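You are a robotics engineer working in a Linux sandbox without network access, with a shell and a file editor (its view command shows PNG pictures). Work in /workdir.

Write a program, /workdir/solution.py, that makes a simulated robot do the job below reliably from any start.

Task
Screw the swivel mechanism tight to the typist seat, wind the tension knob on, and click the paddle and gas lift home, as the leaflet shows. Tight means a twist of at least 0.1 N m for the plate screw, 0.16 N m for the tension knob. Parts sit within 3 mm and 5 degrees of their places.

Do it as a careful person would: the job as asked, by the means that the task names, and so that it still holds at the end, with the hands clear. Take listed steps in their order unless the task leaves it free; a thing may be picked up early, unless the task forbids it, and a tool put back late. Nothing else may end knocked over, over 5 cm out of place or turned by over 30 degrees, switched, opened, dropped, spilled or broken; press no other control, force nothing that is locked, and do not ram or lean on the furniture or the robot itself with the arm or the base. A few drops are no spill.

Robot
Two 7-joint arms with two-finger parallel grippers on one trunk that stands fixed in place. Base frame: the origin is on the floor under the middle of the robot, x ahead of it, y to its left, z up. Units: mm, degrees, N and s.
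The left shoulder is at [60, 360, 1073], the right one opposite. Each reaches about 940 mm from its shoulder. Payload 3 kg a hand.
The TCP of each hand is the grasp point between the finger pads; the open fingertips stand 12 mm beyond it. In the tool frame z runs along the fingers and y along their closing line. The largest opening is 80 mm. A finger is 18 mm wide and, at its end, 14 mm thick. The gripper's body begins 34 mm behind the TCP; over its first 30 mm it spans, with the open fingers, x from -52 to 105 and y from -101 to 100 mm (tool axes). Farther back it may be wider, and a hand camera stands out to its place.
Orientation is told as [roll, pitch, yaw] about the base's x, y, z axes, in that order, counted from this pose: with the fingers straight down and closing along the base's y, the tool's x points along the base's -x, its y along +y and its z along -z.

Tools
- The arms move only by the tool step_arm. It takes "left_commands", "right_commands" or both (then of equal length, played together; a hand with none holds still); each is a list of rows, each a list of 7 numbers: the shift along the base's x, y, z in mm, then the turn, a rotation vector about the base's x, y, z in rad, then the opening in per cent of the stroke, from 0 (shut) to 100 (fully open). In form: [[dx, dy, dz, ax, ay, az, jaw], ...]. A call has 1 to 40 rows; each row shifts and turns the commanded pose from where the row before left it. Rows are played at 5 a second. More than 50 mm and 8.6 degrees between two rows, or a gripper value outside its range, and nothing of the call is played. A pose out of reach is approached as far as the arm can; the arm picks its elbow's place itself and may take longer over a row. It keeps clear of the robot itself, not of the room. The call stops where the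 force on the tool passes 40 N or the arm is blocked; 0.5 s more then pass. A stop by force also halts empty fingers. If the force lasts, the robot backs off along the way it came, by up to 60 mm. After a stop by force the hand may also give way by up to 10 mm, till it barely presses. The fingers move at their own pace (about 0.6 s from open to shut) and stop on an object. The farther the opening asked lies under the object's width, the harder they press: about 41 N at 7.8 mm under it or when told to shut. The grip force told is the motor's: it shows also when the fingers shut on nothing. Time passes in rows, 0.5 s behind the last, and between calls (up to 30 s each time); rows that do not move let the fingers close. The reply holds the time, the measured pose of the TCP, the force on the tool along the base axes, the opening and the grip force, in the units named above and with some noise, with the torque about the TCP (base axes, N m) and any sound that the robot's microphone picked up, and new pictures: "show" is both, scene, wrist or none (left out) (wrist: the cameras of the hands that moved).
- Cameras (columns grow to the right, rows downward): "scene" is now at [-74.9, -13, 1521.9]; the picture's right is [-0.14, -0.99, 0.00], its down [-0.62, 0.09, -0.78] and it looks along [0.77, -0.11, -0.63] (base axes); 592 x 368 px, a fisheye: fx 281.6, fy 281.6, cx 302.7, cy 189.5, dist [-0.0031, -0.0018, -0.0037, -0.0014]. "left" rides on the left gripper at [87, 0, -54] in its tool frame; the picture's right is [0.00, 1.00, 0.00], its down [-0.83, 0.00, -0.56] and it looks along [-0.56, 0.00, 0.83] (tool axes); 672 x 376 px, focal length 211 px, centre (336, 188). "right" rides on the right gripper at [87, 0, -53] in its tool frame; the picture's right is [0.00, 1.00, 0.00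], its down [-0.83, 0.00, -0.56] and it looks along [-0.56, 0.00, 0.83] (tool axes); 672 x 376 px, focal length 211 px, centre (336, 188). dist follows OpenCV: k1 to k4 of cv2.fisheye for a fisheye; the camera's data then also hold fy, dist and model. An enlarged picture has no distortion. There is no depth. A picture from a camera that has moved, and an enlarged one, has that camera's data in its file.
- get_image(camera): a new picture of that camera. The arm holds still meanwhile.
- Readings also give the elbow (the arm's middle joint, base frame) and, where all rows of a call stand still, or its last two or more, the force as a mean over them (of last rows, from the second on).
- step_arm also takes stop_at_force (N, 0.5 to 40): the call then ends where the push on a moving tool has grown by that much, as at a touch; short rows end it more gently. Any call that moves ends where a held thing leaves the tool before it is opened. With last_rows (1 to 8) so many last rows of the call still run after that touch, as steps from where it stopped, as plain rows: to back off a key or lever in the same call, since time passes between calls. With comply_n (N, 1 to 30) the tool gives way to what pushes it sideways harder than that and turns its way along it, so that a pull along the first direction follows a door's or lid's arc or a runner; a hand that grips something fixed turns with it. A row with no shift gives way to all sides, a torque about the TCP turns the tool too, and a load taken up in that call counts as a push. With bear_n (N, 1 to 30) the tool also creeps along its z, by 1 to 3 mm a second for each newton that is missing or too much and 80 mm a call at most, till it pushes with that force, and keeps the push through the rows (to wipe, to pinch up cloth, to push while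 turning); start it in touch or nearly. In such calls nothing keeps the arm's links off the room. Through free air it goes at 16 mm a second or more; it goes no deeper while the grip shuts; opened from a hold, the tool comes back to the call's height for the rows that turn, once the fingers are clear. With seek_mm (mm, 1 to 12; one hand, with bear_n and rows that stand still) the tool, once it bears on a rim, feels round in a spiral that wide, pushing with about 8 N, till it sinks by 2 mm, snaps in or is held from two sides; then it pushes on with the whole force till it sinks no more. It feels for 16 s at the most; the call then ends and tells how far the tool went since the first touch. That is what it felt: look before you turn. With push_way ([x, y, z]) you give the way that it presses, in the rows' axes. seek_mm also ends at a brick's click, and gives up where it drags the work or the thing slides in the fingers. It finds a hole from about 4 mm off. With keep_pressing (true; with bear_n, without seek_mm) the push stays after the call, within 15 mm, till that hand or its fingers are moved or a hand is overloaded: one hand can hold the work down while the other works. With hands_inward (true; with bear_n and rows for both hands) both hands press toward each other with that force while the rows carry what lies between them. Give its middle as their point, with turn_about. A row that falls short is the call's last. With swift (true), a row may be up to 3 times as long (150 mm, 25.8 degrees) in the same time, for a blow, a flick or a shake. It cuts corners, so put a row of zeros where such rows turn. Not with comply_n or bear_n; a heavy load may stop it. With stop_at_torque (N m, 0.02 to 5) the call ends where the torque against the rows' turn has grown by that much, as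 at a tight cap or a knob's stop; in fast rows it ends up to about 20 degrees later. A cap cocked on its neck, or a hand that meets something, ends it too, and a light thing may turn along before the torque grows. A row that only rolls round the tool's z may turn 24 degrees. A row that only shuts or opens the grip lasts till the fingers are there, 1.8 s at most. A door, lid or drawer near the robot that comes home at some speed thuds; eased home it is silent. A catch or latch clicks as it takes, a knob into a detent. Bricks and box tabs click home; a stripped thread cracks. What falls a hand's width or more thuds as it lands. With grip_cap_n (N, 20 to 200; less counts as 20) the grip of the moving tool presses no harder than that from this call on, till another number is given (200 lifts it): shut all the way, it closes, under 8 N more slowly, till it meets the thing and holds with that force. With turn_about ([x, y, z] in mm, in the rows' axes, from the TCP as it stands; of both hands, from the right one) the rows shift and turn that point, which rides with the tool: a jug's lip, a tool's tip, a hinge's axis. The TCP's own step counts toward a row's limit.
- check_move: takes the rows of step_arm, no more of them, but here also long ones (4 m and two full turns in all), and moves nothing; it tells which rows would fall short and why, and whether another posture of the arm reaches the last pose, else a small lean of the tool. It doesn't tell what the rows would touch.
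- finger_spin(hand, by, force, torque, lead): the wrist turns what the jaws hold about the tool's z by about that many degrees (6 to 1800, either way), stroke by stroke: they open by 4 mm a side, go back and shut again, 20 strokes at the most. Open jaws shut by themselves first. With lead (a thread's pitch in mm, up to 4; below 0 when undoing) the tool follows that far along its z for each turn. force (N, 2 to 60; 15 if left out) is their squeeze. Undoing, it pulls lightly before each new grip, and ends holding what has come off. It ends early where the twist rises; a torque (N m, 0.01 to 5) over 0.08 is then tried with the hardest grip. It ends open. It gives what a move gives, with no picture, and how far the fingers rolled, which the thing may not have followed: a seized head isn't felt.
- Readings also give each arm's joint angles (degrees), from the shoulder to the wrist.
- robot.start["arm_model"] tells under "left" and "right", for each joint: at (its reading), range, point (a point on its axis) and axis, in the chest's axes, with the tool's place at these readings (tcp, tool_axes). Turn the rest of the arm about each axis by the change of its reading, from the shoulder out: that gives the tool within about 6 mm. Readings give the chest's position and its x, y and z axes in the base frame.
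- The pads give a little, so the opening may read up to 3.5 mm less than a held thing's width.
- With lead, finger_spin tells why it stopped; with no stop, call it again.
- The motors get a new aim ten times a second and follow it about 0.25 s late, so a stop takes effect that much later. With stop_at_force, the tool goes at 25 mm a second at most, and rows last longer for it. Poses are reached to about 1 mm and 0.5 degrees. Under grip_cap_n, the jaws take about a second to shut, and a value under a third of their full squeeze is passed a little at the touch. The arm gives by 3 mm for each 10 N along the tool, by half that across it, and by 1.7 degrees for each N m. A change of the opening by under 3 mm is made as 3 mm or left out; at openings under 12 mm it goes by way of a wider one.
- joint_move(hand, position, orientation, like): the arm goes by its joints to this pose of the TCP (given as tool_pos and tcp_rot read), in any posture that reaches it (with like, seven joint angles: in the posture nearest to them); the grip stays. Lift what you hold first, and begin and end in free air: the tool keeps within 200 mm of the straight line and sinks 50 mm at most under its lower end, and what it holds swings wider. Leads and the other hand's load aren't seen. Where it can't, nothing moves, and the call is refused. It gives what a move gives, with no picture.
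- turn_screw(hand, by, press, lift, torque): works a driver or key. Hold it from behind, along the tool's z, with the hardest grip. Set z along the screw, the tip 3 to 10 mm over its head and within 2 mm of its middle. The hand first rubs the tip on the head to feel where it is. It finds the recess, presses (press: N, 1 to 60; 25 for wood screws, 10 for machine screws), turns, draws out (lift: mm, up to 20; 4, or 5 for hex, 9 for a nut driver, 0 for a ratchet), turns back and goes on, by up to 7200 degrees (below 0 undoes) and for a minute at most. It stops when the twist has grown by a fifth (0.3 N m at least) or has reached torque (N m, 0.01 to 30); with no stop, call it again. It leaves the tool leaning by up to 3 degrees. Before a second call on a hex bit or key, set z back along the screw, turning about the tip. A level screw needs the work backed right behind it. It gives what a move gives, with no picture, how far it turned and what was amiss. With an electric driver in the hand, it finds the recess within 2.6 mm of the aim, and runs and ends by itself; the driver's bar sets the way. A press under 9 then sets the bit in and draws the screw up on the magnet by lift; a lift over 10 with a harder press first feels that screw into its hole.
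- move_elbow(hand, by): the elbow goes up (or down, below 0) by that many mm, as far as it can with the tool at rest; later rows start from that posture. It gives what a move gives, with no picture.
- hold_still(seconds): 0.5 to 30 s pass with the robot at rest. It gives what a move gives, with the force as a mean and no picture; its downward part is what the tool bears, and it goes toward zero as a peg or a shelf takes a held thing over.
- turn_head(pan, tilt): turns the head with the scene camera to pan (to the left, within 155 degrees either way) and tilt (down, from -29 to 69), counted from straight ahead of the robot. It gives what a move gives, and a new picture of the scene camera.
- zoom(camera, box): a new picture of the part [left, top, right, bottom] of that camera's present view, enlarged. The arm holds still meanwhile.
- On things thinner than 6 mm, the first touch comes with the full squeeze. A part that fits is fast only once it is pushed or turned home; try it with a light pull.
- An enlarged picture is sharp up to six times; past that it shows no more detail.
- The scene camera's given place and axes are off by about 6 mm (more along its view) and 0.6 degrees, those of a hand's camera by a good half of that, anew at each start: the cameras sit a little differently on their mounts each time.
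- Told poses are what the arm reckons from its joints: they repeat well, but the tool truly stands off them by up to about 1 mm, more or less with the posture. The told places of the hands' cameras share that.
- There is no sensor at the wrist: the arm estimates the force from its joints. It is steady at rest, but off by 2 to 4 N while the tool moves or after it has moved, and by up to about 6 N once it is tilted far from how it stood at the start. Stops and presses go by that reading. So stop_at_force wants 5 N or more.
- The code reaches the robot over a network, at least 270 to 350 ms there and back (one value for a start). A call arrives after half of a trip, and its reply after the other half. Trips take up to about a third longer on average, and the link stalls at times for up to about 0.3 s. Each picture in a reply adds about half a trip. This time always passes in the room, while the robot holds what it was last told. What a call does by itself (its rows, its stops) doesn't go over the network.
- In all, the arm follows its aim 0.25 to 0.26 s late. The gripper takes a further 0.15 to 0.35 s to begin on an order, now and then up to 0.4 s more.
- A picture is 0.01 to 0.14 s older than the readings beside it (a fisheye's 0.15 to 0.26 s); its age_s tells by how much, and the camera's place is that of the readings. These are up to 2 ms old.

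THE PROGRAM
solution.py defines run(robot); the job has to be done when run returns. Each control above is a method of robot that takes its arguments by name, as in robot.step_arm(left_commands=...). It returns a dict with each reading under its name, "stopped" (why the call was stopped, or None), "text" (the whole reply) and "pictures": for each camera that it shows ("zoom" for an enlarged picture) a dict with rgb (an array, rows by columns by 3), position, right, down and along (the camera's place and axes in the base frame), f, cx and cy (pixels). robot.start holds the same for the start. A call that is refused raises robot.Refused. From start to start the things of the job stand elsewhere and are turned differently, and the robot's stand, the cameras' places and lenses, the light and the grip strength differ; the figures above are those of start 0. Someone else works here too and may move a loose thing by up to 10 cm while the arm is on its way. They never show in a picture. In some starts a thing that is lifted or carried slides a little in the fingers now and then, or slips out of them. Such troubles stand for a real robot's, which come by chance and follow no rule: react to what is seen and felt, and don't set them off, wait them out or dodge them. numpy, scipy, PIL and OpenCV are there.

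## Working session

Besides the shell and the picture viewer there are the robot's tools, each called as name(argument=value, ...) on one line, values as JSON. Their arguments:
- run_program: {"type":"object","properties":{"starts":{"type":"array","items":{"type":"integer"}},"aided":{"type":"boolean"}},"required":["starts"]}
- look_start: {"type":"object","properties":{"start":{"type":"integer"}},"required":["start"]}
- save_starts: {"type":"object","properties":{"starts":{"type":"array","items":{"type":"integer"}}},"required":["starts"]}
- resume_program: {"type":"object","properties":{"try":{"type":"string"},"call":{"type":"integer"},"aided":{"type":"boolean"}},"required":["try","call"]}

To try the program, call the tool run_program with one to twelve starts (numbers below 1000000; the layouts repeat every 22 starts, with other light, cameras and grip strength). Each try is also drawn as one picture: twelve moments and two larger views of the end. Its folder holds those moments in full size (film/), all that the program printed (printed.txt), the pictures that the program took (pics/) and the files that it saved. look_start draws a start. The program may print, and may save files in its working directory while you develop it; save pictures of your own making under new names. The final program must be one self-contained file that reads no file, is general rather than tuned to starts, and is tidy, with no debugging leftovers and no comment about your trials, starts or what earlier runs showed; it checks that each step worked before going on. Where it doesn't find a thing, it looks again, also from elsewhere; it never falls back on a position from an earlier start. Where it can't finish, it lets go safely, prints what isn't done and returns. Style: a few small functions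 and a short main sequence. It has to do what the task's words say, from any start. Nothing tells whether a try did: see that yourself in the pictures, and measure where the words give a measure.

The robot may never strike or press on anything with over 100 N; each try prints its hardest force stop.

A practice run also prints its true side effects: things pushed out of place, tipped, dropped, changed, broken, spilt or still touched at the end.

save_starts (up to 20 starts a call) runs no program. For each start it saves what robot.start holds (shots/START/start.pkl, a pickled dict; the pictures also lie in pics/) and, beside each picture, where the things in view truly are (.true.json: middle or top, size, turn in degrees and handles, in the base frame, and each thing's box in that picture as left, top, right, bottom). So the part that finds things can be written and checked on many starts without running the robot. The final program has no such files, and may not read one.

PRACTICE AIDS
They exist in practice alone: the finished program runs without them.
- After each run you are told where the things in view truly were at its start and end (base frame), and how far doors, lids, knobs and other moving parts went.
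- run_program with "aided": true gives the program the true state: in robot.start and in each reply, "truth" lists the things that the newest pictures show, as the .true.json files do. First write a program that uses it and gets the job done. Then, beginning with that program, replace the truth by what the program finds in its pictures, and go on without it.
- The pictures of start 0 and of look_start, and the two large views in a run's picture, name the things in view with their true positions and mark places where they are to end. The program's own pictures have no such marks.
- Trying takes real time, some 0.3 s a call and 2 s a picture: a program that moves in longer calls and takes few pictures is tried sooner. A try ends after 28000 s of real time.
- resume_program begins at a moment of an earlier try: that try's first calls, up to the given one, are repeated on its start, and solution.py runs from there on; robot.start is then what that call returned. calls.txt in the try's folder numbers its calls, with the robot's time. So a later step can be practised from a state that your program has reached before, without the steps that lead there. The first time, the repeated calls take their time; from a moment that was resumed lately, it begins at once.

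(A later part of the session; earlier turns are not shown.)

```bash
cd /workdir; cat src/a_head.py src/b_parts.py src/c_view.py
```

```text
"""Assemble the typist seat as the leaflet shows: mechanism, four screws, knob, paddle, gas lift.

Lengths are in mm, angles in degrees and forces in N. A pose is a 4 x 4 matrix in the base frame.
"""
from collections import namedtuple
from itertools import chain, islice, product

import cv2
import numpy as np
from scipy.optimize import least_squares
from scipy.spatial.transform import Rotation


class Trouble(Exception):
    """A step did not come out as it should."""


# ---------------------------------------------------------------- geometry

UP = np.array([0, 0, 1.0])


def shift(x=0.0, y=0.0, z=0.0):
    pose = np.eye(4)
    pose[:3, 3] = x, y, z
    return pose


def turn(axes, *angles):
    pose = np.eye(4)
    pose[:3, :3] = Rotation.from_euler(axes, angles if len(angles) > 1 else angles[0], degrees=True).as_matrix()
    return pose


def level(x, y, z, yaw=0.0):
    return shift(x, y, z) @ turn('z', yaw)


def nudge(x):
    """The pose of a shift x[:3] and a rotation vector x[3:]."""
    pose = shift(*x[:3])
    pose[:3, :3] = Rotation.from_rotvec(x[3:], degrees=True).as_matrix()
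    return pose


def apply(pose, points):
    return np.asarray(points, float) @ pose[:3, :3].T + pose[:3, 3]


def at(pose):
    return pose[:3, 3].copy()


def inverse(pose):
    return np.linalg.inv(pose)


def length(vector):
    return np.linalg.norm(vector, axis=-1)


def bearing(vector):
    return np.degrees(np.arctan2(vector[1], vector[0]))


def yaw_of(pose):
    return bearing(pose[:3, 0])


def wrap(angle):
    return (angle + 180) % 360 - 180


def spun(pose, yaw):
    """The pose, turned about the upright through its origin."""
    return level(*at(pose), yaw) @ shift(*-at(pose)) @ pose


def hand_at(point, yaw, lean=0.0, roll=0.0):
    """The tool over a point, its camera toward yaw; it leans to the camera's side and rolls to a finger's."""
    return level(*point, yaw) @ turn('YX', lean, roll + 180)


def ring(radius, z, x=0.0, y=0.0, count=32):
    angle = np.linspace(0, 2 * np.pi, count, endpoint=False)
    return np.c_[x + radius * np.cos(angle), y + radius * np.sin(angle), np.full(count, z)]


def lathe(*profile, x=0.0, y=0.0):
    return np.vstack([ring(radius, z, x, y) for radius, z in profile])


def prism(half_outline, bottom, top):
    """A convex piece whose outline is mirrored about the y axis."""
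    return np.array([(side * x, y, z) for x, y in half_outline for side in (1, -1) for z in (bottom, top)], float)


def box(xs, ys, zs):
    return np.array([(x, y, z) for x in xs for y in ys for z in zs], float)



# ---------------------------------------------------------------- the parts, each in its own frame

# pieces: convex point sets that make up its outline; rests: the ways it lies on a level;
# grain: its finest detail; sure: the share of its outline that a picture has to show
Part = namedtuple('Part', 'name pieces rests grain sure')

# The hands keep MARGIN from all things; the tops of the bench and the seat are drawn that much too low.
BENCH_HEIGHT, SEAT_HEIGHT, PLATE, MARGIN = 740.0, 55.0, 3.0, 2.0
SEAT = box((-175, 175), (-162, 162), (-SEAT_HEIGHT, -MARGIN))
HOLES = np.array([[-56, -58, 0], [56, -58, 0], [70, 58, 0], [-70, 58, 0]], float)
STUD, SOCKET, TAB = np.array([0, -42, 59.0]), np.array([0, 27, 60.0]), np.array([124.8, -1.9, 43.0])
SCREW_TIP, DRIVER_TIP, LIFT_TIP = np.array([0, 0, -14.7]), np.array([0, 0, -220.0]), np.array([0, 0, -116.0])

MECHANISM = Part('mechanism', [prism([(84, 74), (84, 44), (46, 26)], 0, PLATE), prism([(46, 26), (46, -29)], 0, PLATE),
                               prism([(46, -29), (70, -45), (70, -74)], 0, PLATE), prism([(24, 58), (24, -62)], 3, 28),
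                               lathe((18.5, 28), (18.5, 60), y=27), box((25, 130), (-5.5, 1.5), (16, 18))],
                 [shift()], 2.0, 0.5)
SCREW = Part('screw', [lathe((5.25, -2), (5.25, 2), (3.9, 3.1)), lathe((2.1, -14.7), (2.9, -13.7), (2.9, -2))],
             [shift(z=5.2) @ turn('y', 78)], 0.4, 0.62)
KNOB = Part('knob', [lathe((19.7, 0), (20.7, 3), (20.7, 23), (19, 27))], [shift()], 1.2, 0.68)
PADDLE = Part('paddle', [prism([(8.7, -10), (8.7, 10)], 0, 20), prism([(8.1, 10), (10.9, 28)], 0, 9),
                         prism([(10.9, 28), (18.7, 44), (21.1, 56), (18.3, 67), (8, 72)], 0, 9)],
              [shift()], 1.2, 0.68)
LIFT = Part('gas lift', [lathe((12, -116), (13.3, -113), (14, -85), (14, -40)), lathe((25, -40), (25, 40), (23, 73))],
            [shift(z=25) @ turn('y', 90), shift(z=116), shift(z=79) @ turn('y', 180)], 2.0, 0.5)
DRIVER = Part('driver', [box((-21, 21), (-21, 21), (-134, 0)), box((-38, 28), (-6, 6), (-126, -110)),
                         lathe((0.7, -220), (3, -215), (3, -134))], [shift(z=226)], 1.2, 0.5)
BIT = Part('bit', [lathe((0.7, 0), (3, 5), (3, 16))], [], 0.2, 0.4)
KNOB_TRAVEL = 11.5
TAB_END = Part('tab', [box((-3.9, 3.9), (-1, 1), (0,))], [], 0.12, 0.5)
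HEAD_TOP, HEAD_RING, HEAD_OVER_PLATE = np.array([0, 0, 3.1]), 4.4, 6.0

# What is fixed to the bench, counted from the point of the bench under the electric driver.
BENCH = box((-289, 235), (-194, 790), (-40, 0))
FIXTURES = {'bench': box((-289, 600), (-600, 1200), (-40, -MARGIN)), 'rack': box((-34, 34), (-138, 52), (0, 72)),
            'hand driver': box((-18, 18), (-103, -67), (72, 196)),
            'strip': box((-244, -94), (13, 43), (0, 16)), 'block': box((-216, -162), (-109, -35), (0, 34)),
            'leaflet': box((235, 400), (-100, 700), (0, 290)), 'other work': box((-289, 400), (790, 1200), (0, 80))}
LIFT_STAND, RACK_HOLE = np.array([-189, -72, 34.0]), np.array([0, 0, 72.0])
UPRIGHTS = [lathe((12, 28), (12, 58), y=STUD[1]), box((120, 130), (-4, 0), (16, 43))]

# ---------------------------------------------------------------- pictures

class View:
    """A picture without distortion, with the place of its camera."""

    def __init__(self, picture, mount=np.eye(4)):
        self.rgb = picture['rgb'].astype(np.float32)
        self.f, self.centre = picture['f'], np.array([picture['cx'], picture['cy']])
        self.told = shift(*picture['position'])
        self.told[:3, :3] = Rotation.from_matrix(np.c_[picture['right'], picture['down'], picture['along']]).as_matrix()
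        self.pose = self.told @ mount

    def project(self, points):
        seen = (np.asarray(points, float) - at(self.pose)) @ self.pose[:3, :3]
        return self.centre + self.f * seen[..., :2] / np.maximum(seen[..., 2:], 1)

    def cast(self, points, z):
        """Where the lines of sight through the points meet the level z."""
        rays = np.asarray(points, float) - at(self.pose)
        return at(self.pose) + rays * (z - self.pose[2, 3]) / rays[..., 2:]

    def read(self, pixels, image):
        pixels = (pixels - 0.5).astype(np.float32)
        return cv2.remap(image, pixels[..., 0], pixels[..., 1], cv2.INTER_LINEAR, borderValue=(np.nan,) * 3)

    def plan(self, image, centre, half, step):
        """The image as seen from straight above on the level of centre, and the place of each of its pixels."""
        xs, ys = (np.arange(-h, h + step / 2, step) for h in np.broadcast_to(half, 2))
        grid = centre + np.stack(np.meshgrid(xs, ys, [0], indexing='ij'), -1)[:, :, 0]
        pixel = length(centre - at(self.pose)) / self.f
        return self.read(self.project(grid), blur(image, 0.4 * step / pixel)), grid

    def light(self):
        return np.log(self.rgb.mean(2) + 8)

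    def warmth(self):
        """High on brass and wood, middling on the bench, low on black and grey; shadows change it little."""
        logs = np.log(blur(self.rgb, 0.7) + 8)
        return (logs[..., 0] + logs[..., 1]) / 2 - logs[..., 2]

    def shade(self):
        """High on black and grey things, also where they gleam; low on the bench, also in shadow."""
        return -self.light() - 3 * self.warmth()

    def colours(self):
        """Brightness and two hues, scaled so that their edges count alike."""
        logs = np.log(self.rgb + 12)
        return logs @ np.array([[1 / 3, 1.5, 2], [1 / 3, 1.5, -2], [1 / 3, -3, 0]], np.float32)

    def red(self):
        hue = self.colours()[..., 2]
        return (hue - np.median(hue) > 1.5).astype(np.uint8)

    def gleam(self):
        return (self.rgb.mean(2) / 255) ** 2

    def gold(self):
        return self.rgb[..., 0] * 1.5 - self.rgb[..., 2]


def blur(image, sigma):
    return cv2.GaussianBlur(image, (0, 0), max(sigma, 0.1))


def contrast(image, inside, outside):
    """At each pixel, the mean under one mask less the mean under another."""
    kernel = (inside / inside.sum() - outside / outside.sum()).astype(np.float32)
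    return cv2.filter2D(np.nan_to_num(image, nan=np.nanmedian(image)), -1, kernel)


def round_spots(image, step, inside, outside):
    """The contrast between two bands of radii."""
    size = int(outside[1] / step) + 1
    radius = np.hypot(*np.mgrid[-size:size + 1, -size:size + 1]) * step
    return contrast(image, *((radius >= low) & (radius <= high) for low, high in (inside, outside)))


def match_pattern(spots, grid, pattern, yaws):
    """The level pose at which the weakest spot under the pattern is strongest, and that strength."""
    step, best = grid[1, 0, 0] - grid[0, 0, 0], (None, -np.inf)
    for yaw in yaws:
        moves = [np.array([[1, 0, -y], [0, 1, -x]]) for x, y, _ in apply(turn('z', yaw), pattern) / step]
        weakest = np.min([cv2.warpAffine(spots, move, spots.shape[::-1]) for move in moves], 0)
        if weakest.max() > best[1]:
            best = level(*grid.reshape(-1, 3)[weakest.argmax()], yaw), weakest.max()
    return best


def fit_circle(view, image, centre, radius, window):
    """The centre of a level disc that is brighter in the image than its surround, or None."""
    centre, spokes, wanted = np.array(centre, float), ring(1, 0, count=48), radius
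    for reach in (window, window / 2, window / 3):
        radii = radius + np.arange(-reach, reach, 0.05)
        profiles = view.read(view.project(centre + spokes[:, None] * radii[:, None]), image)
        if np.isnan(profiles).any():
            return None
        fall = -np.gradient(cv2.GaussianBlur(profiles, (0, 0), 5, sigmaY=0.01), axis=1)
        edge, terms = radii[fall.argmax(1)], np.c_[spokes[:, :2], np.ones(len(spokes))]
        fit = least_squares(lambda x: terms @ x - edge, [0, 0, radius], loss='cauchy', f_scale=reach / 6)
        centre[:2], radius = centre[:2] + fit.x[:2], fit.x[2]
    return centre if np.median(abs(fit.fun)) < 0.3 and abs(radius - wanted) < 0.9 else None


def fit_level(pattern, points):
    """The level pose that lays the pattern on the points."""
    cross = (points - points.mean(0)).T @ (pattern - pattern.mean(0))
    spin = turn('z', bearing([cross[0, 0] + cross[1, 1], cross[1, 0] - cross[0, 1]]))
    return shift(*points.mean(0) - apply(spin, pattern.mean(0))) @ spin


def triangulate(sightings):
    """The point nearest to the lines of sight, each a view and a point on the line."""
    across = [(np.eye(3) - np.outer(ray, ray) / (ray @ ray), point)
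              for view, point in sightings for ray in [point - at(view.pose)]]
    return np.linalg.solve(sum(a for a, _ in across), sum(a @ point for a, point in across))


def hull(points):
    return cv2.convexHull(points.astype(np.float32), returnPoints=False)[:, 0]


def silhouette(view, pieces, pose, middle, step, size):
    """The part's mask in a plan around middle."""
    mask = np.zeros((2 * size + 1,) * 2, np.float32)
    for piece in pieces:
        flat = (view.cast(apply(pose, piece), middle[2]) - middle)[:, 1::-1] / step + size
        cv2.fillConvexPoly(mask, np.round(flat[hull(flat)] * 16).astype(np.int32), 1, shift=4)
    return mask


def edge_field(image, sigma):
    """Edge directions as complex numbers of twice their angle, whichever side is the brighter."""
    down, across = np.gradient(blur(image, sigma).reshape(*image.shape[:2], -1), axis=(0, 1))
    return np.nan_to_num(((down + 1j * across) ** 2).sum(2))


def match_shape(view, part, poses, reach):
    """Scores and poses, the best first, that fit the edges in the view; the poses given slide on their level."""
    points, step = np.vstack(part.pieces), part.grain
    middle = np.array([*at(poses[0])[:2], apply(poses[0], points)[:, 2].mean()])
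    size = int(max(length(view.cast(apply(pose, points), middle[2]) - middle).max() for pose in poses) / step) + 5
    image, grid = view.plan(view.colours(), middle, reach + min(size, 200) * step, step)
    field = edge_field(image, 1.2)
    if size > 200 or not field.any():
        return []
    field /= abs(field) + 4 * np.median(abs(field[field != 0])) + 1e-4
    scores = []
    for pose in poses:
        kernel = edge_field(silhouette(view, part.pieces, pose, middle, step, size), 1.2)
        scores.append(sum(cv2.filter2D(take(field), -1, take(kernel), borderType=cv2.BORDER_CONSTANT)
                          for take in (np.real, np.imag)) / abs(kernel).sum())
    best, which = np.max(scores, 0), np.argmax(scores, 0)
    peaks = (best == cv2.dilate(best, np.ones((15, 15)))) & (abs(grid - middle).max(2) <= reach) & (best > 0.2)
    return sorted(((score, shift(*spot - middle) @ poses[k]) for score, spot, k in
                   zip(best[peaks], grid[peaks], which[peaks])), key=lambda match: -match[0])


def shape_in(view, part, pose, reach):
    """Where the part is seen, near a pose and on its level; or None."""
    found = match_shape(view, part, [pose], reach)
    return at(found[0][1]) if found and found[0][0] > part.sure else None


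def circle(radius):
    return Part('circle', [ring(radius, 0)], [], 0.07 * radius ** 0.5, 0.5)


def outline(view, pieces, pose, spacing):
    """Points of the part that lie on its outline in the view, and the outward normals there."""
    flats = [view.project(apply(pose, piece)) for piece in pieces]
    hulls = [flat[hull(flat)].astype(np.float32) for flat in flats]
    points, normals = [], []
    for piece, flat, own in zip(pieces, flats, hulls):
        order = hull(flat)
        order = np.r_[order, order[0]]
        run = np.r_[0, np.cumsum(length(np.diff(flat[order], axis=0)))]
        for s in np.arange(spacing / 2, run[-1], spacing):
            k = np.searchsorted(run, s) - 1
            share, (a, b) = (s - run[k]) / (run[k + 1] - run[k]), order[k:k + 2]
            edge = flat[b] - flat[a]
            normal = np.array([edge[1], -edge[0]]) / length(edge)
            probe = tuple(map(float, flat[a] + share * edge + 1.5 * normal))
            if all(cv2.pointPolygonTest(other, probe, False) < 0 for other in hulls):
                points.append(piece[a] + share * (piece[b] - piece[a]))
                normals.append(normal)
    return np.array(points), np.array(normals)


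def edges_near(view, pieces, pose, window, bright):
    """Outline points of the part, their normals, how far along these the view has an edge, and its weight."""
    scale = view.f / length(at(pose) - at(view.pose))
    points, normals = outline(view, pieces, pose, 4)
    pixels, steps = view.project(apply(pose, points)), np.linspace(-window, window, 41) * scale
    image = blur(view.gleam() if bright else view.colours(), window * scale / 8)
    slope = np.nan_to_num(np.gradient(view.read(pixels[:, None] + normals[:, None] * steps[:, None], image), axis=1))
    fall = -slope if bright else length(slope)
    weights = np.sqrt(np.clip(fall.max(1) / max(np.percentile(fall.max(1), 60), 1e-9), 0, 1)) / scale
    return points, normals, (pixels * normals).sum(1) + steps[fall.argmax(1)], weights


def fit_outline(view, pieces, place, stiffness, windows, bright=False):
    """The pose place(x) that fits the edges in the view best; the stiffness holds each part of x near zero."""
    x = np.zeros(len(stiffness))
    for window in windows:
        points, normals, found, weights = edges_near(view, pieces, place(x), window, bright)

        def misses(x):
            return np.r_[((view.project(apply(place(x), points)) * normals).sum(1) - found) * weights, x * stiffness]
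        x = least_squares(misses, x, loss='cauchy', f_scale=window / 5).x
    return place(x)
```

```bash
cd /workdir; cat src/d_arm.py src/e_scene.py
```

```text
# ---------------------------------------------------------------- the arms

CAMERA = np.array([[0, -0.829, -0.559, 87], [1, 0, 0, 0], [0, -0.559, 0.829, -54], [0, 0, 0, 1]])
STROKE, FINGERTIP, LONGEST_STRETCH = 80.0, 12.5, 708.0
HAND = np.vstack([box((-18, 0, 18), np.linspace(-94, 94, 15), (-34,)), box((-20, 20), (-102, 102), (-45, -75, -105)),
                  box((-20, 20), (-60, -30, 30, 60), (-65, -100)), box((-52, -36), (-17, 0, 17), (-45, -63, -82)),
                  [(x, y, z) for x, z in ((95, -48), (73, -61), (107, -68), (84, -81), (55, -80)) for y in (-13, 0, 13)],
                  box((35, 62), (-80,), (-106, -145)), box((80,), (-50,), (-106, -145)),
                  *(ring(radius, z, count=12) for radius, z in ((45, -112), (46, -140), (55, -170), (62, -210), (62, -260)))])


def fingers(opening):
    inner = opening / 2
    return np.vstack([box((-9, 0, 9), (-inner - thickness, -inner, inner, inner + thickness), (z,))
                      for z, thickness in ((FINGERTIP, 14), (3, 14), (-6, 16), (-20, 26))])


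class Arm:
    """One arm with its gripper and its camera."""

    def __init__(self, robot, side, readings, sounds):
        self.robot, self.side, self.readings, self.sounds = robot, side, readings, sounds
        self.sign = 1 if side == 'left' else -1
        self.shoulder = np.add(readings['chest position'], readings['arm_model'][side]['point'][0])
        self.mount, self.bench = np.eye(4), BENCH_HEIGHT
        self.opening, self.aim = min(self.width, STROKE), self.pose
        self.home, self.load, self.held = hand_at((350, 450 * self.sign, 1150), 180), None, None

    @property
    def pose(self):
        return shift(*self.readings[self.side + '_tool_pos']) @ turn('xyz', *self.readings[self.side + '_tcp_rot']) \
            @ turn('y', 180)

    @property
    def width(self):
        return self.readings[self.side + '_gripper_width']

    @property
    def force(self):
        return np.array(self.readings[self.side + '_contact_force'])

    def call(self, control, **arguments):
        reply = getattr(self.robot, control)(**arguments)
        self.readings.update(reply)
        self.sounds += [line for line in reply['text'].splitlines() if line.startswith('heard')]
        return reply

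    def use(self, control, **arguments):
        """A control that moves this hand by itself."""
        reply = self.call(control, hand=self.side, **arguments)
        self.aim = self.pose
        return reply

    def outward(self, point):
        return bearing(point - self.shoulder)

    def wrist(self, pose):
        """Where the wrist lies when it is turned toward the shoulder."""
        flange = apply(pose, [0, 0, -207])
        aside = np.cross(pose[:3, 2], np.cross(self.shoulder - flange, pose[:3, 2]))
        return flange + 88 * aside / length(aside)

    def overreach(self, pose):
        return length(self.wrist(pose) - self.shoulder) - LONGEST_STRETCH

    def split(self, pose):
        """The tool's lean as a rotation vector, and its yaw from the middle of the last joint's range."""
        axis = np.cross([0, 0, -1], pose[:3, 2])
        lean = axis / max(length(axis), 1e-9) * np.degrees(np.arctan2(length(axis), -pose[2, 2]))
        return lean, wrap(yaw_of(nudge(np.r_[0, 0, 0, -lean]) @ pose) - self.outward(at(pose)) - 135 * self.sign)

    def reaches(self, pose):
        """A hand that is nearly level has to point away from the shoulder, or the forearm would lie low."""
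        level_inward = pose[2, 2] > -0.6 and abs(wrap(bearing(pose[:3, 2]) - self.outward(at(pose)))) > 70
        return self.overreach(pose) <= 0 and abs(self.split(pose)[1]) <= 150 and not level_inward

    def path(self, start, end, step=40.0, rows=1):
        """Poses along a straight move, one for each row; the hand turns the way that its last joint allows."""
        (lean0, yaw0), (lean1, yaw1) = self.split(start), self.split(end)
        yaw0, yaw1 = (yaw + self.outward(at(pose)) + 135 * self.sign for yaw, pose in ((yaw0, start), (yaw1, end)))
        if abs(wrap(yaw1 - yaw0)) < 15:
            yaw1 = yaw0 + wrap(yaw1 - yaw0)
        angle = abs(yaw1 - yaw0) + length(lean1 - lean0)
        count = int(np.ceil(max(length(at(end) - at(start)) / step, angle / min(8, step), rows)))
        return [nudge(np.r_[at(start) + s * (at(end) - at(start)), lean0 + s * (lean1 - lean0)])
                @ hand_at((0, 0, 0), yaw0 + s * (yaw1 - yaw0)) for s in np.arange(1, count + 1) / count]

    def drawn_in(self, pose):
        """The pose, moved toward the shoulder as far as the arm's length demands."""
        inward = (self.shoulder - self.wrist(pose)) * [1, 1, 0]
        return shift(*inward / length(inward) * 1.1 * max(self.overreach(pose), 0)) @ pose

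    def commands(self, poses):
        poses = [self.aim] + list(poses)
        return {self.side + '_commands': [
            [*map(float, at(b) - at(a)), *map(float, Rotation.from_matrix(b[:3, :3] @ a[:3, :3].T).as_rotvec()),
             float(self.opening / STROKE * 100)] for a, b in zip(poses, poses[1:])]}

    def can_follow(self, poses):
        """Whether the joints allow all of these poses, one after the other."""
        some = poses[::-1][::len(poses) // 40 + 1][::-1]
        return 'every row is in reach' in self.robot.check_move(**self.commands(some))['text']

    def arrived(self, goal, reply):
        """Keep track of the commanded pose; after a stop or a push it is the measured one."""
        near = not reply['stopped'] and length(at(self.pose) - at(goal)) < 1.2
        self.aim = shift(*0.25 * (at(self.pose) - at(goal))) @ goal if near else self.pose

    def play(self, poses, **options):
        for first in range(0, len(poses), 40):
            part = poses[first:first + 40]
            reply = self.call('step_arm', **self.commands(part), **options)
            self.arrived(part[-1], reply)
            if reply['stopped']:
                break
        return reply

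    def follow(self, poses):
        stopped = self.play(poses)['stopped']
        if not stopped and length(at(self.pose) - at(poses[-1])) > 3:
            stopped = self.play(self.path(self.aim, poses[-1], 8))['stopped']
        if stopped or length(at(self.pose) - at(poses[-1])) > 8:
            raise Trouble(f'the {self.side} hand did not get where it should: {stopped or "out of reach"}')

    def move(self, *goals, step=40.0):
        self.follow([pose for a, b in zip((self.aim,) + goals, goals) for pose in self.path(a, b, step)])

    def settle(self, goal, tip=(0, 0, 0)):
        """Come down on a pose until the readings show that a point in the tool's frame is over its place."""
        for _ in range(8):
            aim = shift(*(goal - self.pose)[:3, :3] @ tip) @ goal
            self.move(shift(z=2) @ aim, aim, step=3)
            if length((apply(self.pose, tip) - apply(goal, tip))[:2]) <= 0.35:
                break

    def feel(self, goal, force=6, step=1.0):
        """Move slowly; tells whether something was touched on the way."""
        stopped = self.play(self.path(self.aim, goal, step), stop_at_force=force)['stopped']
        if stopped and 'force' not in stopped:
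            raise Trouble(f'the {self.side} hand was stopped: {stopped}')
        return bool(stopped)

    def bear(self, force, rows=8, **options):
        """Push straight down with a force, for so many rows."""
        reply = self.play([self.aim] * rows, bear_n=force, push_way=[0, 0, -1], **options)
        self.aim = self.pose
        return reply

    def ease(self):
        """Take a push off again."""
        self.bear(2)

    def grip(self, opening):
        self.opening = opening
        self.play([self.aim] * 4)
        return self.width

    def shoot(self, point, half):
        """An enlarged picture that shows so many mm to each side of a point."""
        seen = apply(inverse(self.pose @ CAMERA @ self.mount), point)
        size = np.array([336.0, 188.0])
        reach = size * np.clip(211 * half / max(seen[2], 1) / size[1], 1 / 6, 1)
        middle = np.clip(size + 211 * seen[:2] / max(seen[2], 1), reach, 2 * size - reach)
        reply = self.robot.zoom(camera=self.side, box=[*map(float, middle - reach), *map(float, middle + reach)])
        return View(reply['pictures']['zoom'], self.mount)


# ---------------------------------------------------------------- the workplace, and moving about in it

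def solid(pose, points, rounding=0.0):
    """The box around some points, with its upright edges rounded."""
    half = np.ptp(points, axis=0) / 2
    return inverse(pose @ shift(*points.min(0) + half)), half, min(rounding, *half[:2])


def gap(solids, points):
    """How far each point is from the nearest solid."""
    inward, half, rounding = (np.array(each)[:, None] for each in zip(*solids))
    beyond = abs(np.atleast_2d(points) @ inward[:, 0, :3, :3].transpose(0, 2, 1) + inward[..., :3, 3]) - half
    flat = beyond[..., :2] + rounding[..., None]
    return np.maximum(length(np.maximum(flat, 0)) + np.minimum(flat.max(-1), 0) - rounding, beyond[..., 2]).min(0)


class Thing:
    """A part, where it was last seen or put, whether it is in its place, and whether it is fast there."""

    def __init__(self, part):
        self.part, self.pose, self.fitted, self.fast = part, None, False, False

    def solids(self):
        pieces = self.part.pieces + (UPRIGHTS if self.part is MECHANISM else [])
        return [solid(self.pose, piece, 99 * (len(piece) > 30)) for piece in pieces]


class Scene:
    """The two arms and all that is known of the things around them."""

    def __init__(self, robot):
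        readings = dict(robot.start)
        self.robot, self.seat, self.station, self.sounds = robot, None, None, []
        self.arms = self.left, self.right = [Arm(robot, side, readings, self.sounds) for side in ('left', 'right')]
        self.mechanism, self.knob, self.paddle, self.lift, self.driver = map(
            Thing, (MECHANISM, KNOB, PADDLE, LIFT, DRIVER))
        self.screws = [Thing(SCREW) for _ in HOLES]

    def heard(self, *words):
        return any(word in sound for word in words for sound in self.sounds)

    def things(self):
        loads = [arm.load for arm in self.arms]
        return [thing for thing in (self.mechanism, self.knob, self.paddle, self.lift, self.driver, *self.screws)
                if thing.pose is not None and thing not in loads]

    def loose(self):
        """The larger parts that still lie on the bench."""
        return [thing for thing in self.things()
                if thing.part in (MECHANISM, KNOB, PADDLE, LIFT) and self.inside(at(thing.pose))[0] < 0]

    def solids(self, *but):
        solids = [solid(self.station, points) for name, points in FIXTURES.items() if name not in but]
        solids += [] if 'seat' in but else [solid(self.seat, SEAT, 60)]
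        return solids + [each for thing in self.things() if thing not in but for each in thing.solids()]

    def nearer(self, point):
        return self.left if point[1] > 0 else self.right

    def other(self, arm):
        return self.right if arm is self.left else self.left

    def inside(self, point):
        """How far a point is inside the outline of the seat, and inside that of the bench."""
        return [-gap([solid(pose, np.r_[outline + [0, 0, 2000], outline - [0, 0, 2000]], rounding)], [*point[:2], 0])[0]
                for pose, outline, rounding in ((self.seat, SEAT, 60), (self.station, BENCH, 0))]

    def move_seat(self, pose):
        """Note a new pose of the seat; what lies on it has gone along."""
        for thing in self.things():
            if self.inside(at(thing.pose))[0] > 0:
                thing.pose = pose @ inverse(self.seat) @ thing.pose
        self.seat = pose

    def squared_seat(self):
        """The seat's pose, turned by quarters so that its x points away from the robot, and its half sizes."""
        quarters = round(yaw_of(self.seat) / 90)
        return self.seat @ turn('z', -90 * quarters), np.roll(SEAT.max(0)[:2], quarters)

    def floor(self, arm, point):
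        """The point of the bench, or of the seat's top, under a point."""
        return np.array([*point[:2], arm.bench + SEAT_HEIGHT * (self.inside(point)[0] > 0)])


def room(solids, arm, pose, opening=None):
    """The least gap between the solids and the hand with its load, if it stood at the pose."""
    points = [HAND, fingers(arm.opening if opening is None else opening)]
    points += [apply(arm.held, piece) for piece in arm.load.part.pieces] if arm.load else []
    return min(gap(solids, apply(pose, np.vstack(points))).min(), gap(solids, arm.wrist(pose))[0] - 70)


def backed(pose, distance=45):
    return pose @ shift(z=-distance)


def free(solids, arm, pose, opening=None):
    """Whether the hand can come down behind the pose and go into it along its fingers."""
    poses = chain((backed(pose, distance) for distance in (0, 15, 30, 45)),
                  (arm.drawn_in(shift(z=rise) @ backed(pose)) for rise in (25, 60, 120)))
    return arm.reaches(pose) and all(room(solids, arm, each, opening) > MARGIN for each in poses)


def way(scene, arm, start, goal):
    """Poses that go up, across and down to the goal, no higher than the things in between demand."""
    solids = scene.solids()
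    for height in max(start[2, 3], goal[2, 3]) + np.arange(0, 420, 15):
        first, last = (shift(z=height - pose[2, 3]) @ pose for pose in (start, goal))
        across = [arm.drawn_in(pose) for pose in [first] + arm.path(first, last, 25)]
        if all(room(solids, arm, pose) > 15 for pose in across):
            return arm.path(start, across[0]) + across[1:] + arm.path(across[-1], goal)
    raise Trouble(f'no free way for the {arm.side} hand')


def cross(scene, arm, goal):
    arm.follow(way(scene, arm, arm.aim, goal))


def park(scene, arm):
    if length(at(arm.aim) - at(arm.home)) > 20:
        cross(scene, arm, arm.home)


def travel(scene, arm, goal):
    """Take the other hand out of the way, and go to the goal."""
    park(scene, scene.other(arm))
    cross(scene, arm, goal)


def can_visit(scene, arm, *poses):
    """Whether the arm's joints allow it to come behind each pose in turn, and to go into it."""
    park(scene, scene.other(arm))
    route = [arm.aim]
    for pose in poses:
        route += way(scene, arm, route[-1], backed(pose)) + [pose, backed(pose)]
    return arm.can_follow(route[1:])


def look(scene, arm, point, half, slant=0.0, side=0.0):
    """A picture of so many mm around a point, from above or at a slant from one side."""
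    solids, options, wanted = scene.solids(), [], apply(turn('yz', slant, side), [0, 0, 1])
    for yaw, lean, off, farther in product(range(0, 360, 30), range(-45, 46, 15), (-16, -8, 0), (0, 60, 150)):
        camera = hand_at((0, 0, 0), yaw, lean) @ CAMERA
        back = -(camera @ turn('x', -off))[:3, 2]
        pose = hand_at(point + (130 + 1.3 * half + farther) * back - at(camera), yaw, lean)
        turning = abs(wrap(yaw - yaw_of(arm.aim)))
        options.append((60 * length(back - wanted) + 0.03 * turning + 0.1 * abs(lean) + 0.2 * farther, pose))
    for _, pose in sorted(options, key=lambda option: option[0]):
        if arm.reaches(pose) and all(room(solids, arm, shift(z=rise) @ pose) > 15 for rise in (0, 40, 80, 130)):
            travel(scene, arm, pose)
            return arm.shoot(point, half)
    raise Trouble(f'the {arm.side} hand finds no place to look from')
```

```bash
cd /workdir; cat src/f_find.py src/g_handle.py
```

```text
# ---------------------------------------------------------------- finding things

def inserts_in(view, seat, window=5.0):
    """The seat's brass inserts that the view shows, by their number."""
    gold, found = view.gold(), {}
    for k, guess in enumerate(apply(seat, HOLES)):
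        image, grid = view.plan(gold, guess, window + 13, 0.5)
        spots = round_spots(image, 0.5, (4.5, 7.5), (9, 12))[26:-26, 26:-26]
        centre = fit_circle(view, gold, grid[26:-26, 26:-26].reshape(-1, 3)[spots.argmax()], 8, 2)
        if centre is not None:
            found[k] = centre
    return found


def seat_in(view, near, half):
    """The seat's pose from the pattern of its inserts, or None."""
    image, grid = view.plan(view.warmth() + view.light() / 3, near, half, 1.5)
    spots = cv2.dilate(round_spots(image, 1.5, (0, 8), (11, 20)), np.ones((3, 3)))
    dark = blur(np.nan_to_num(view.plan(view.shade(), near, half, 1.5)[0], nan=-9), 12)
    pose, strength = match_pattern(spots * (dark > np.percentile(dark, 60)), grid, HOLES, np.arange(0, 360, 1.5))
    return pose if strength > 0.1 else None


def driver_in(view, near, half):
    """Roughly the point of the bench under the red driver, whose top is its highest red in the view; or None."""
    _, labels, stats, _ = cv2.connectedComponentsWithStats(view.red())
    for k in 1 + np.argsort(-stats[1:, cv2.CC_STAT_AREA]):
        left, top, width, height, _ = stats[k]
        pixel = np.array([np.nonzero(labels[top:top + width // 2] == k)[1].mean(), top + width / 3])
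        foot = view.cast(apply(view.pose, np.r_[(pixel - view.centre) / view.f, 1]), near[2] + 226) - [0, 0, 226]
        if height > 1.5 * width and (abs(foot - near)[:2] < half).all():
            return foot
    return None


def cross_in(view, z):
    """The middle of the white cross on the driver's red top, or None."""
    _, labels, stats, middles = cv2.connectedComponentsWithStats(1 - view.red(), connectivity=4)
    light, areas = view.light(), stats[:, cv2.CC_STAT_AREA] * ((view.pose[2, 3] - z) / view.f) ** 2
    for k in np.nonzero((areas > 15) & (areas < 150))[0]:
        if light[labels == k].mean() > np.median(light[labels == 0]) + 0.3:
            return view.cast(apply(view.pose, np.r_[(middles[k] + 0.5 - view.centre) / view.f, 1]), z)
    return None


def overview(scene):
    """Find the seat and the driver's station with the head camera."""
    for pan, tilt in ((0, 42), (-12, 38), (12, 46), (-25, 42)):
        scene.robot.turn_head(pan=pan, tilt=tilt)
        view = View(scene.robot.zoom(camera='scene', box=[170, 70, 440, 290])['pictures']['zoom'])
        scene.seat = seat_in(view, np.array([740, 0, BENCH_HEIGHT + SEAT_HEIGHT]), (260, 400))
        foot = None if scene.seat is None else driver_in(view, at(scene.seat) - [0, 270, SEAT_HEIGHT], (250, 220))
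        if foot is not None:
            scene.station = shift(*foot + [22, 0, 0])
            scene.driver.pose = scene.station @ DRIVER.rests[0]
            return
    raise Trouble('the seat and the driver were not found')


def fit_mount(arm, sights, seat, top=None):
    """Set the camera's error on its mount from sights of the inserts; gives the seat's pose."""
    def misses(x):
        holes, terms = apply(seat @ level(*x[6:]), HOLES), [[0.1 * x[2] if top is None else 3 * (seat[2, 3] + x[8] - top)]]
        for view, k, pixel in sights:
            view.pose = view.told @ nudge(x[:6])
            terms.append((view.project(holes[k]) - pixel) * length(holes[k] - at(view.pose)) / view.f)
        return np.concatenate(terms)
    fit = least_squares(misses, np.zeros(10), loss='cauchy', f_scale=0.5)
    if np.median(abs(fit.fun)) > 0.4:
        raise Trouble('the views of the inserts do not agree')
    arm.mount = nudge(fit.x[:6])
    return seat @ level(*fit.x[6:])


def calibrate(scene, arm):
    """Learn how the hand's camera sits and how high the bench is, by looking at the seat and touching it."""
    outward, sights = arm.outward(at(scene.seat)), []
    for distance, spin in ((230, 0), (200, -130), (200, 130), (130, 130), (130, 0), (130, -130)):
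        aimed = hand_at(at(scene.seat), outward + 180, 25) @ turn('z', 180 - 135 * arm.sign + spin)
        travel(scene, arm, arm.drawn_in(aimed @ shift(z=-distance)))
        view = arm.shoot(at(scene.seat), 120 if sights else 200)
        scene.seat = scene.seat if sights else seat_in(view, at(scene.seat), 220)
        if scene.seat is None:
            raise Trouble('the seat was lost')
        sights += [(view, k, view.project(centre)) for k, centre in inserts_in(view, scene.seat, 14).items()]
    if len(sights) < 14:
        raise Trouble('too few of the inserts were seen')
    scene.seat = fit_mount(arm, sights, scene.seat)
    touch = hand_at(at(scene.seat) + [0, 0, FINGERTIP], outward + 180) @ shift(100)
    arm.opening = 20
    travel(scene, arm, shift(z=12) @ touch)
    if not arm.feel(shift(z=-12) @ touch):
        raise Trouble('the seat was not felt')
    top = arm.pose[2, 3] - FINGERTIP
    arm.move(shift(z=20) @ touch)
    scene.seat, arm.bench = fit_mount(arm, sights, scene.seat, top), top - SEAT_HEIGHT


def find_driver(scene):
    arm = scene.right
    for slant, side in ((0, 0), (20, 180), (20, 90)):
        top = cross_in(look(scene, arm, at(scene.driver.pose), 70, slant, side), arm.bench + DRIVER.rests[0][2, 3])
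        if top is not None:
            scene.driver.pose, scene.station = shift(*top), shift(*top[:2], arm.bench)
            return
    raise Trouble('the driver was not found')


def extent(part):
    return length(np.vstack(part.pieces)).max()


def sure(scene, thing, point):
    """The score that a match needs; the dark parts show less of their outline on the dark seat."""
    return thing.part.sure * (0.6 if thing.part is not SCREW and scene.inside(point)[0] > 0 else 1)


def refined(view, part, pose):
    """The pose of a resting part, shifted and turned on its level till its outline fits the view."""
    def place(x):
        return shift(*x[:2]) @ spun(pose, x[2])
    return fit_outline(view, part.pieces, place, [0.02] * 3, np.multiply((4, 2, 1), part.grain))


def matches(scene, arm, view, thing, near, reach):
    """Scores and poses at which the thing may rest on the level of a point, in plain view of the camera."""
    part, solids, found = thing.part, scene.solids(thing), []
    for rest in part.rests:
        round_one = rest[2, 2] ** 2 > 0.99 and part in (KNOB, LIFT)
        poses = [level(*near, yaw) @ rest for yaw in range(0, 360, 360 if round_one else 6)]
        for score, pose in match_shape(view, part, poses, reach)[:12]:
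            sight = np.linspace(at(pose), at(view.pose), 40)
            if gap(solids, sight).min() > 0.5 and abs(scene.floor(arm, at(pose))[2] - near[2]) < 9 \
                    and max(scene.inside(at(pose))) > -3:
                found.append((score, pose))
    return sorted(found, key=lambda match: -match[0])


def inspect(scene, arm, thing, point, slants=(0,)):
    """Look closely whether the thing rests at a point, and note its pose if so."""
    near, reach = scene.floor(arm, point), 15 + extent(thing.part) / 4
    for slant in slants:
        view = look(scene, arm, near, reach + extent(thing.part), slant, yaw_of(arm.aim) + 120)
        for score, pose in matches(scene, arm, view, thing, near, reach)[:1]:
            if score > sure(scene, thing, near):
                thing.pose = refined(view, thing.part, pose)
                return True
    return False


def tiles(scene, arm, near, radius, half, seat_too):
    """Points that cover the bench, and the seat's top if asked, outward from a point."""
    steps = np.arange(-5, 6) * 1.25 * half
    for x, y in sorted(product(steps, steps), key=lambda step: np.hypot(1.3 * step[0], step[1])):
        tile = near + [x, y, 0]
        on_seat, on_bench = scene.inside(tile)
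        if np.hypot(x, y) < radius and length(tile - arm.shoulder) < 1050:
            if on_seat < half / 2 and on_bench > -half / 2:
                yield np.array([*tile[:2], arm.bench])
            if on_seat > -half / 2 and seat_too:
                yield np.array([*tile[:2], arm.bench + SEAT_HEIGHT])


def search(scene, arm, things, near, radius, sides=((0, 0), (25, 180), (25, -90))):
    """Look for like things around a point, first from above and then at a slant; tells whether all were found."""
    part, missing = things[0].part, list(things)
    half, seat_too = min(250 * part.grain, 230), things[0].pose is not None
    for (slant, side), tile in product(sides, tiles(scene, arm, near, radius, half, seat_too)):
        view = look(scene, arm, tile, half, slant, side)
        for score, pose in matches(scene, arm, view, missing[0], tile, 1.3 * half)[:5]:
            if score > sure(scene, missing[0], tile) - 0.04 and gap(scene.solids(missing[0]), at(pose)) > 0.5 \
                    and inspect(scene, arm, missing[0], at(pose)):
                missing.pop(0)
                if not missing:
                    return True
    return False


def find(scene, arm, thing):
    """Look at the thing where it was; if it is not there, search around, and at last all over the bench."""
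    if thing.pose is not None:
        last = at(thing.pose)
        if inspect(scene, arm, thing, last, (0, 20)) or search(scene, arm, [thing], last, 300):
            return
    if not any(search(scene, each, [thing], apply(scene.station, [-100, 250 + 280 * each.sign, 0]), 450)
               for each in (arm, scene.other(arm))):
        raise Trouble(f'the {thing.part.name} was not found')


def find_seat(scene, arm):
    """Measure the pose of the seat: by the mechanism once that is on it, before that by its inserts."""
    if scene.mechanism.fitted:
        was = scene.mechanism.pose
        find(scene, arm, scene.mechanism)
        seen, scene.mechanism.pose = scene.mechanism.pose, was
        return scene.move_seat(seen @ inverse(was) @ scene.seat)
    for slant in (0, 15, 25):
        near = scene.floor(arm, at(scene.seat))
        view = look(scene, arm, near, 110 + 4 * slant, slant, yaw_of(arm.aim) + 120)
        rough = seat_in(view, near, 220)
        found = {} if rough is None else inserts_in(view, rough)
        if len(found) == len(HOLES):
            return scene.move_seat(fit_level(HOLES, np.array(list(found.values()))))
    raise Trouble('the inserts of the seat were not seen')


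def survey(scene):
    """Find all that the job needs."""
    for arm in scene.arms:
        arm.move(shift(z=max(arm.home[2, 3] - arm.aim[2, 3], 0)) @ arm.aim, arm.home)
    overview(scene)
    calibrate(scene, scene.left)
    for thing, ahead in ((scene.mechanism, -130), (scene.knob, 50), (scene.paddle, 50)):
        search(scene, scene.left, [thing], apply(scene.station, [ahead, 580, 0]), 450)
    calibrate(scene, scene.right)
    find_driver(scene)
    search(scene, scene.right, [scene.lift], apply(scene.station, [-170, -100, 0]), 300)
    search(scene, scene.right, scene.screws, apply(scene.station, [-225, 0, 0]), 450, [(0, 0)])
    for thing in (scene.mechanism, scene.knob, scene.paddle, scene.lift):
        if thing.pose is None:
            find(scene, scene.left, thing)


# ---------------------------------------------------------------- taking things up and putting them down

# pose: the tool in the part's frame; opening: before the fingers shut; widths: the least and most they then read
Grip = namedtuple('Grip', 'pose opening widths cost')
LEANS = (0, 15, -15, 25, -25, 35, -35, 45, -45)


def low_grip(thing, point, floor, depth, yaw, lean):
    """The tool in the thing's frame, with the point so deep along the fingers and their ends just over the floor."""
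    hand = hand_at((0, 0, 0), yaw, lean)
    x, y, _ = apply(thing.pose, point) - apply(hand, [depth * np.clip(lean / 35, -0.7, 0.7), 0, depth])
    return inverse(thing.pose) @ shift(x, y, floor + 0.3 - apply(hand, fingers(0))[:, 2].min()) @ hand


def grips_from_above(thing, floor):
    """The ways to take a resting thing; a screw in a tight place may have to be taken askew."""
    part, yaw = thing.part, yaw_of(thing.pose)
    if part is SCREW:
        return [Grip(low_grip(thing, [0, 0, -min(abs(off), 50) / 12], floor, 8.5, yaw + off + flip, lean),
                     22 + abs(off) / 12, (4, 20), abs(off) / 2 + abs(lean) / 8)
                for off, flip, lean in product(range(-85, 91, 5), (0, 180), range(-45, 41, 5))]
    if part is KNOB:
        return [Grip(low_grip(thing, [0, 0, 0], floor + 3, 0, side, lean), 58, (36, 44), abs(lean) / 2)
                for side, lean in product(range(0, 360, 20), LEANS)]
    if part is PADDLE:
        return [Grip(low_grip(thing, [0, 0, 0], floor + rise, 3, yaw + side, lean), 34, (15, 22), abs(lean) / 3 + rise)
                for (side, rise), lean in product(((90, 2), (270, 2), (0, 13), (180, 13)), LEANS)]
    if part is MECHANISM:
        return [Grip(hand_at(SOCKET - [0, 0, 12], side, lean), 60, (33, 39), abs(lean) / 2 - abs(side % 180 - 90) / 6)
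                for side, lean in product(range(0, 360, 15), LEANS[:5])]
    if thing.pose[2, 2] > 0.9:
        return [Grip(hand_at((0, 0, 62 + abs(lean) / 10), side, lean), 72, (44, 52), abs(lean) / 2)
                for side, lean in product(range(0, 360, 20), LEANS[:5])]
    return [Grip(hand_at((0, 0, 0), bearing(thing.pose[2]) + side + 90 - lean, lean), 72, (46, 52), 0)
            for side, lean in product(range(0, 360, 20) if thing.pose[2, 2] < -0.9 else [0], (90, -90))]


def ease(scene, arm, thing, pose, opening):
    """How well the hand can work at a pose: by the room around it and by the ranges of the arm."""
    around = scene.solids(thing, 'bench', *(['seat'] if scene.inside(at(pose))[0] > 0 else []))
    return -max(15 - room(around, arm, pose, opening), 0) ** 2 / 8 - max(abs(arm.split(pose)[1]) - 60, 0) / 20 \
        - max(arm.overreach(pose) + 30, 0) / 5


def choose(scene, arm, thing, grips, goals, *but):
    """The best grip, and the best goal for it, that leave the hand free at both ends; or None."""
    here, there = scene.solids(*but), scene.solids(thing)
    grips = sorted(grips, key=lambda grip: grip.cost)
    grips = islice((grip for grip in grips if free(here, arm, thing.pose @ grip.pose, grip.opening)), 40)
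    for grip in sorted(grips, key=lambda grip: grip.cost - ease(scene, arm, thing, thing.pose @ grip.pose, grip.opening)):
        fits = [(ease(scene, arm, thing, goal @ grip.pose, grip.opening) - cost, goal)
                for goal, cost in goals if free(there, arm, goal @ grip.pose, grip.opening)]
        for _, goal in sorted(fits, key=lambda fit: -fit[0])[:6]:
            if can_visit(scene, arm, thing.pose @ grip.pose, goal @ grip.pose):
                return grip, goal
    return None


def close_on(arm, thing, grip):
    """Come down on the thing from behind the grip, and grip it; for a screw the fingers feel for the floor."""
    hand = shift(z=3 * (thing.part is SCREW)) @ thing.pose @ grip.pose
    if arm.feel(hand, force=12, step=4):
        raise Trouble(f'the fingers met something beside the {thing.part.name}')
    if thing.part is SCREW:
        arm.feel(shift(z=-6) @ hand)
    if not grip.widths[0] < arm.grip(0) < grip.widths[1]:
        raise Trouble(f'the fingers missed the {thing.part.name}')
    arm.load, arm.held = thing, inverse(grip.pose)
    arm.move(shift(z=4) @ arm.aim, step=4)


def take(scene, arm, thing, grip):
    """Look at the thing once more from just over it, and take it up."""
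    part, arm.opening = thing.part, grip.opening
    travel(scene, arm, backed(thing.pose @ grip.pose))
    view = arm.shoot(at(thing.pose), extent(part) + 10)
    seen = match_shape(view, part, [spun(thing.pose, yaw) for yaw in (0, -6, 6)], 8 * part.grain)
    if not seen or seen[0][0] < 0.7 * sure(scene, thing, at(thing.pose)):
        raise Trouble(f'the {part.name} is no longer where it was')
    thing.pose = refined(view, part, thing.pose if part is KNOB else seen[0][1])
    close_on(arm, thing, grip)
    arm.move(backed(arm.aim), step=8)


def let_go(arm, opening):
    """Open the fingers and draw them back."""
    if arm.load:
        arm.load.pose, arm.load = arm.pose @ arm.held, None
    arm.grip(opening)
    arm.move(backed(arm.aim), step=10)


def sight(scene, arm, hand, part, pose):
    """Come down toward a pose of the hand and look twice at a mark under it; gives where the mark is."""
    sightings = []
    for rise in (110, 40):
        travel(scene, arm, arm.drawn_in(shift(z=rise) @ hand))
        view = arm.shoot(at(pose), extent(part) + 12)
        sightings.append((view, shape_in(view, part, pose, 8)))
    if any(point is None for _, point in sightings) or length(triangulate(sightings) - at(pose)) > 11:
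        raise Trouble(f'the place for the {arm.load.part.name} was not seen')
    return triangulate(sightings)


def put(scene, arm, goal):
    """Set the load down at a pose and let it go; gives the pose of the hand as it opened."""
    thing, hand = arm.load, goal @ inverse(arm.held)
    travel(scene, arm, shift(z=6) @ backed(hand))
    if not arm.feel(shift(z=8) @ hand, force=8, step=5):
        arm.settle(shift(z=5) @ hand)
        arm.feel(shift(z=0.8) @ hand, force=8, step=2)
    hand = arm.pose
    let_go(arm, arm.width + 14)
    thing.pose = goal
    return hand


def pick(scene, arm, thing, goals, grips=grips_from_above):
    """Take a resting thing up for one of the goals, each a pose with its cost; gives that goal, or None."""
    choice = choose(scene, arm, thing, grips(thing, scene.floor(arm, at(thing.pose))[2]), goals)
    if choice is None:
        return None
    take(scene, arm, thing, choice[0])
    return choice[1]


def carry(scene, arm, thing, goals):
    """Move a resting thing to one of the goals; tells whether the hand found a way."""
    goal = pick(scene, arm, thing, goals)
    if goal is not None:
        put(scene, arm, goal)
    return goal is not None


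def turns_at(pose):
    return [(spun(pose, yaw), 0) for yaw in range(0, 360, 15)]


def sink_lift(scene, arm, mouth):
    """Stand the gas lift upright with its rod in the hole at a point."""
    goal = pick(scene, arm, scene.lift, turns_at(shift(*mouth - LIFT_TIP - [0, 0, 30])))
    if goal is None:
        raise Trouble('the hand finds no way to turn the gas lift upright')
    hand = shift(z=30) @ goal @ inverse(arm.held)
    travel(scene, arm, shift(z=25) @ hand)
    arm.settle(shift(z=12) @ hand, apply(arm.held, LIFT_TIP))
    if arm.feel(shift(z=-12) @ hand, step=2):
        arm.bear(10, seek_mm=8)
    arm.bear(10, rows=15)
    arm.ease()
    if hand[2, 3] - arm.pose[2, 3] < 12:
        raise Trouble('the gas lift did not go into its hole')
    let_go(arm, 72)


def resting_places(scene, arm, thing, near, keep_off=()):
    """Poses at which the thing can rest with room around it, the nearer to a point the cheaper."""
    rest = shift(*-scene.floor(arm, at(thing.pose))) @ thing.pose
    cloud = np.vstack([piece.mean(0) + share * (piece[::3] - piece.mean(0))
                       for piece in thing.part.pieces for share in (1, 0.6, 0.2)])
    steps, places = np.arange(-300, 301, 20), []
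    for step in sorted(product(steps, steps), key=lambda step: np.hypot(*step)):
        spot = scene.floor(arm, near[:2] + step)
        on_seat, on_bench = scene.inside(spot)
        if on_seat > extent(thing.part) + 15 or (on_seat < 0 and on_bench > 35):
            solids = scene.solids(thing, 'bench', *(['seat'] if on_seat > 0 else [])) + list(keep_off)
            poses = (level(*spot, yaw) @ rest for yaw in range(0, 360, 15 if thing.part is LIFT else 45))
            places += [(pose, np.hypot(*step) / 20) for pose in poses if gap(solids, apply(pose, cloud)).min() > 10]
        if len(places) > 80:
            break
    return places


def set_aside(scene, thing, keep_off):
    """Move a thing that is in the way to the nearest free place."""
    arm = scene.nearer(at(thing.pose))
    find(scene, arm, thing)
    if not carry(scene, arm, thing, resting_places(scene, arm, thing, at(thing.pose), keep_off)):
        if thing is not scene.lift:
            raise Trouble(f'no free place for the {thing.part.name}')
        sink_lift(scene, arm, apply(scene.station, LIFT_STAND))
```

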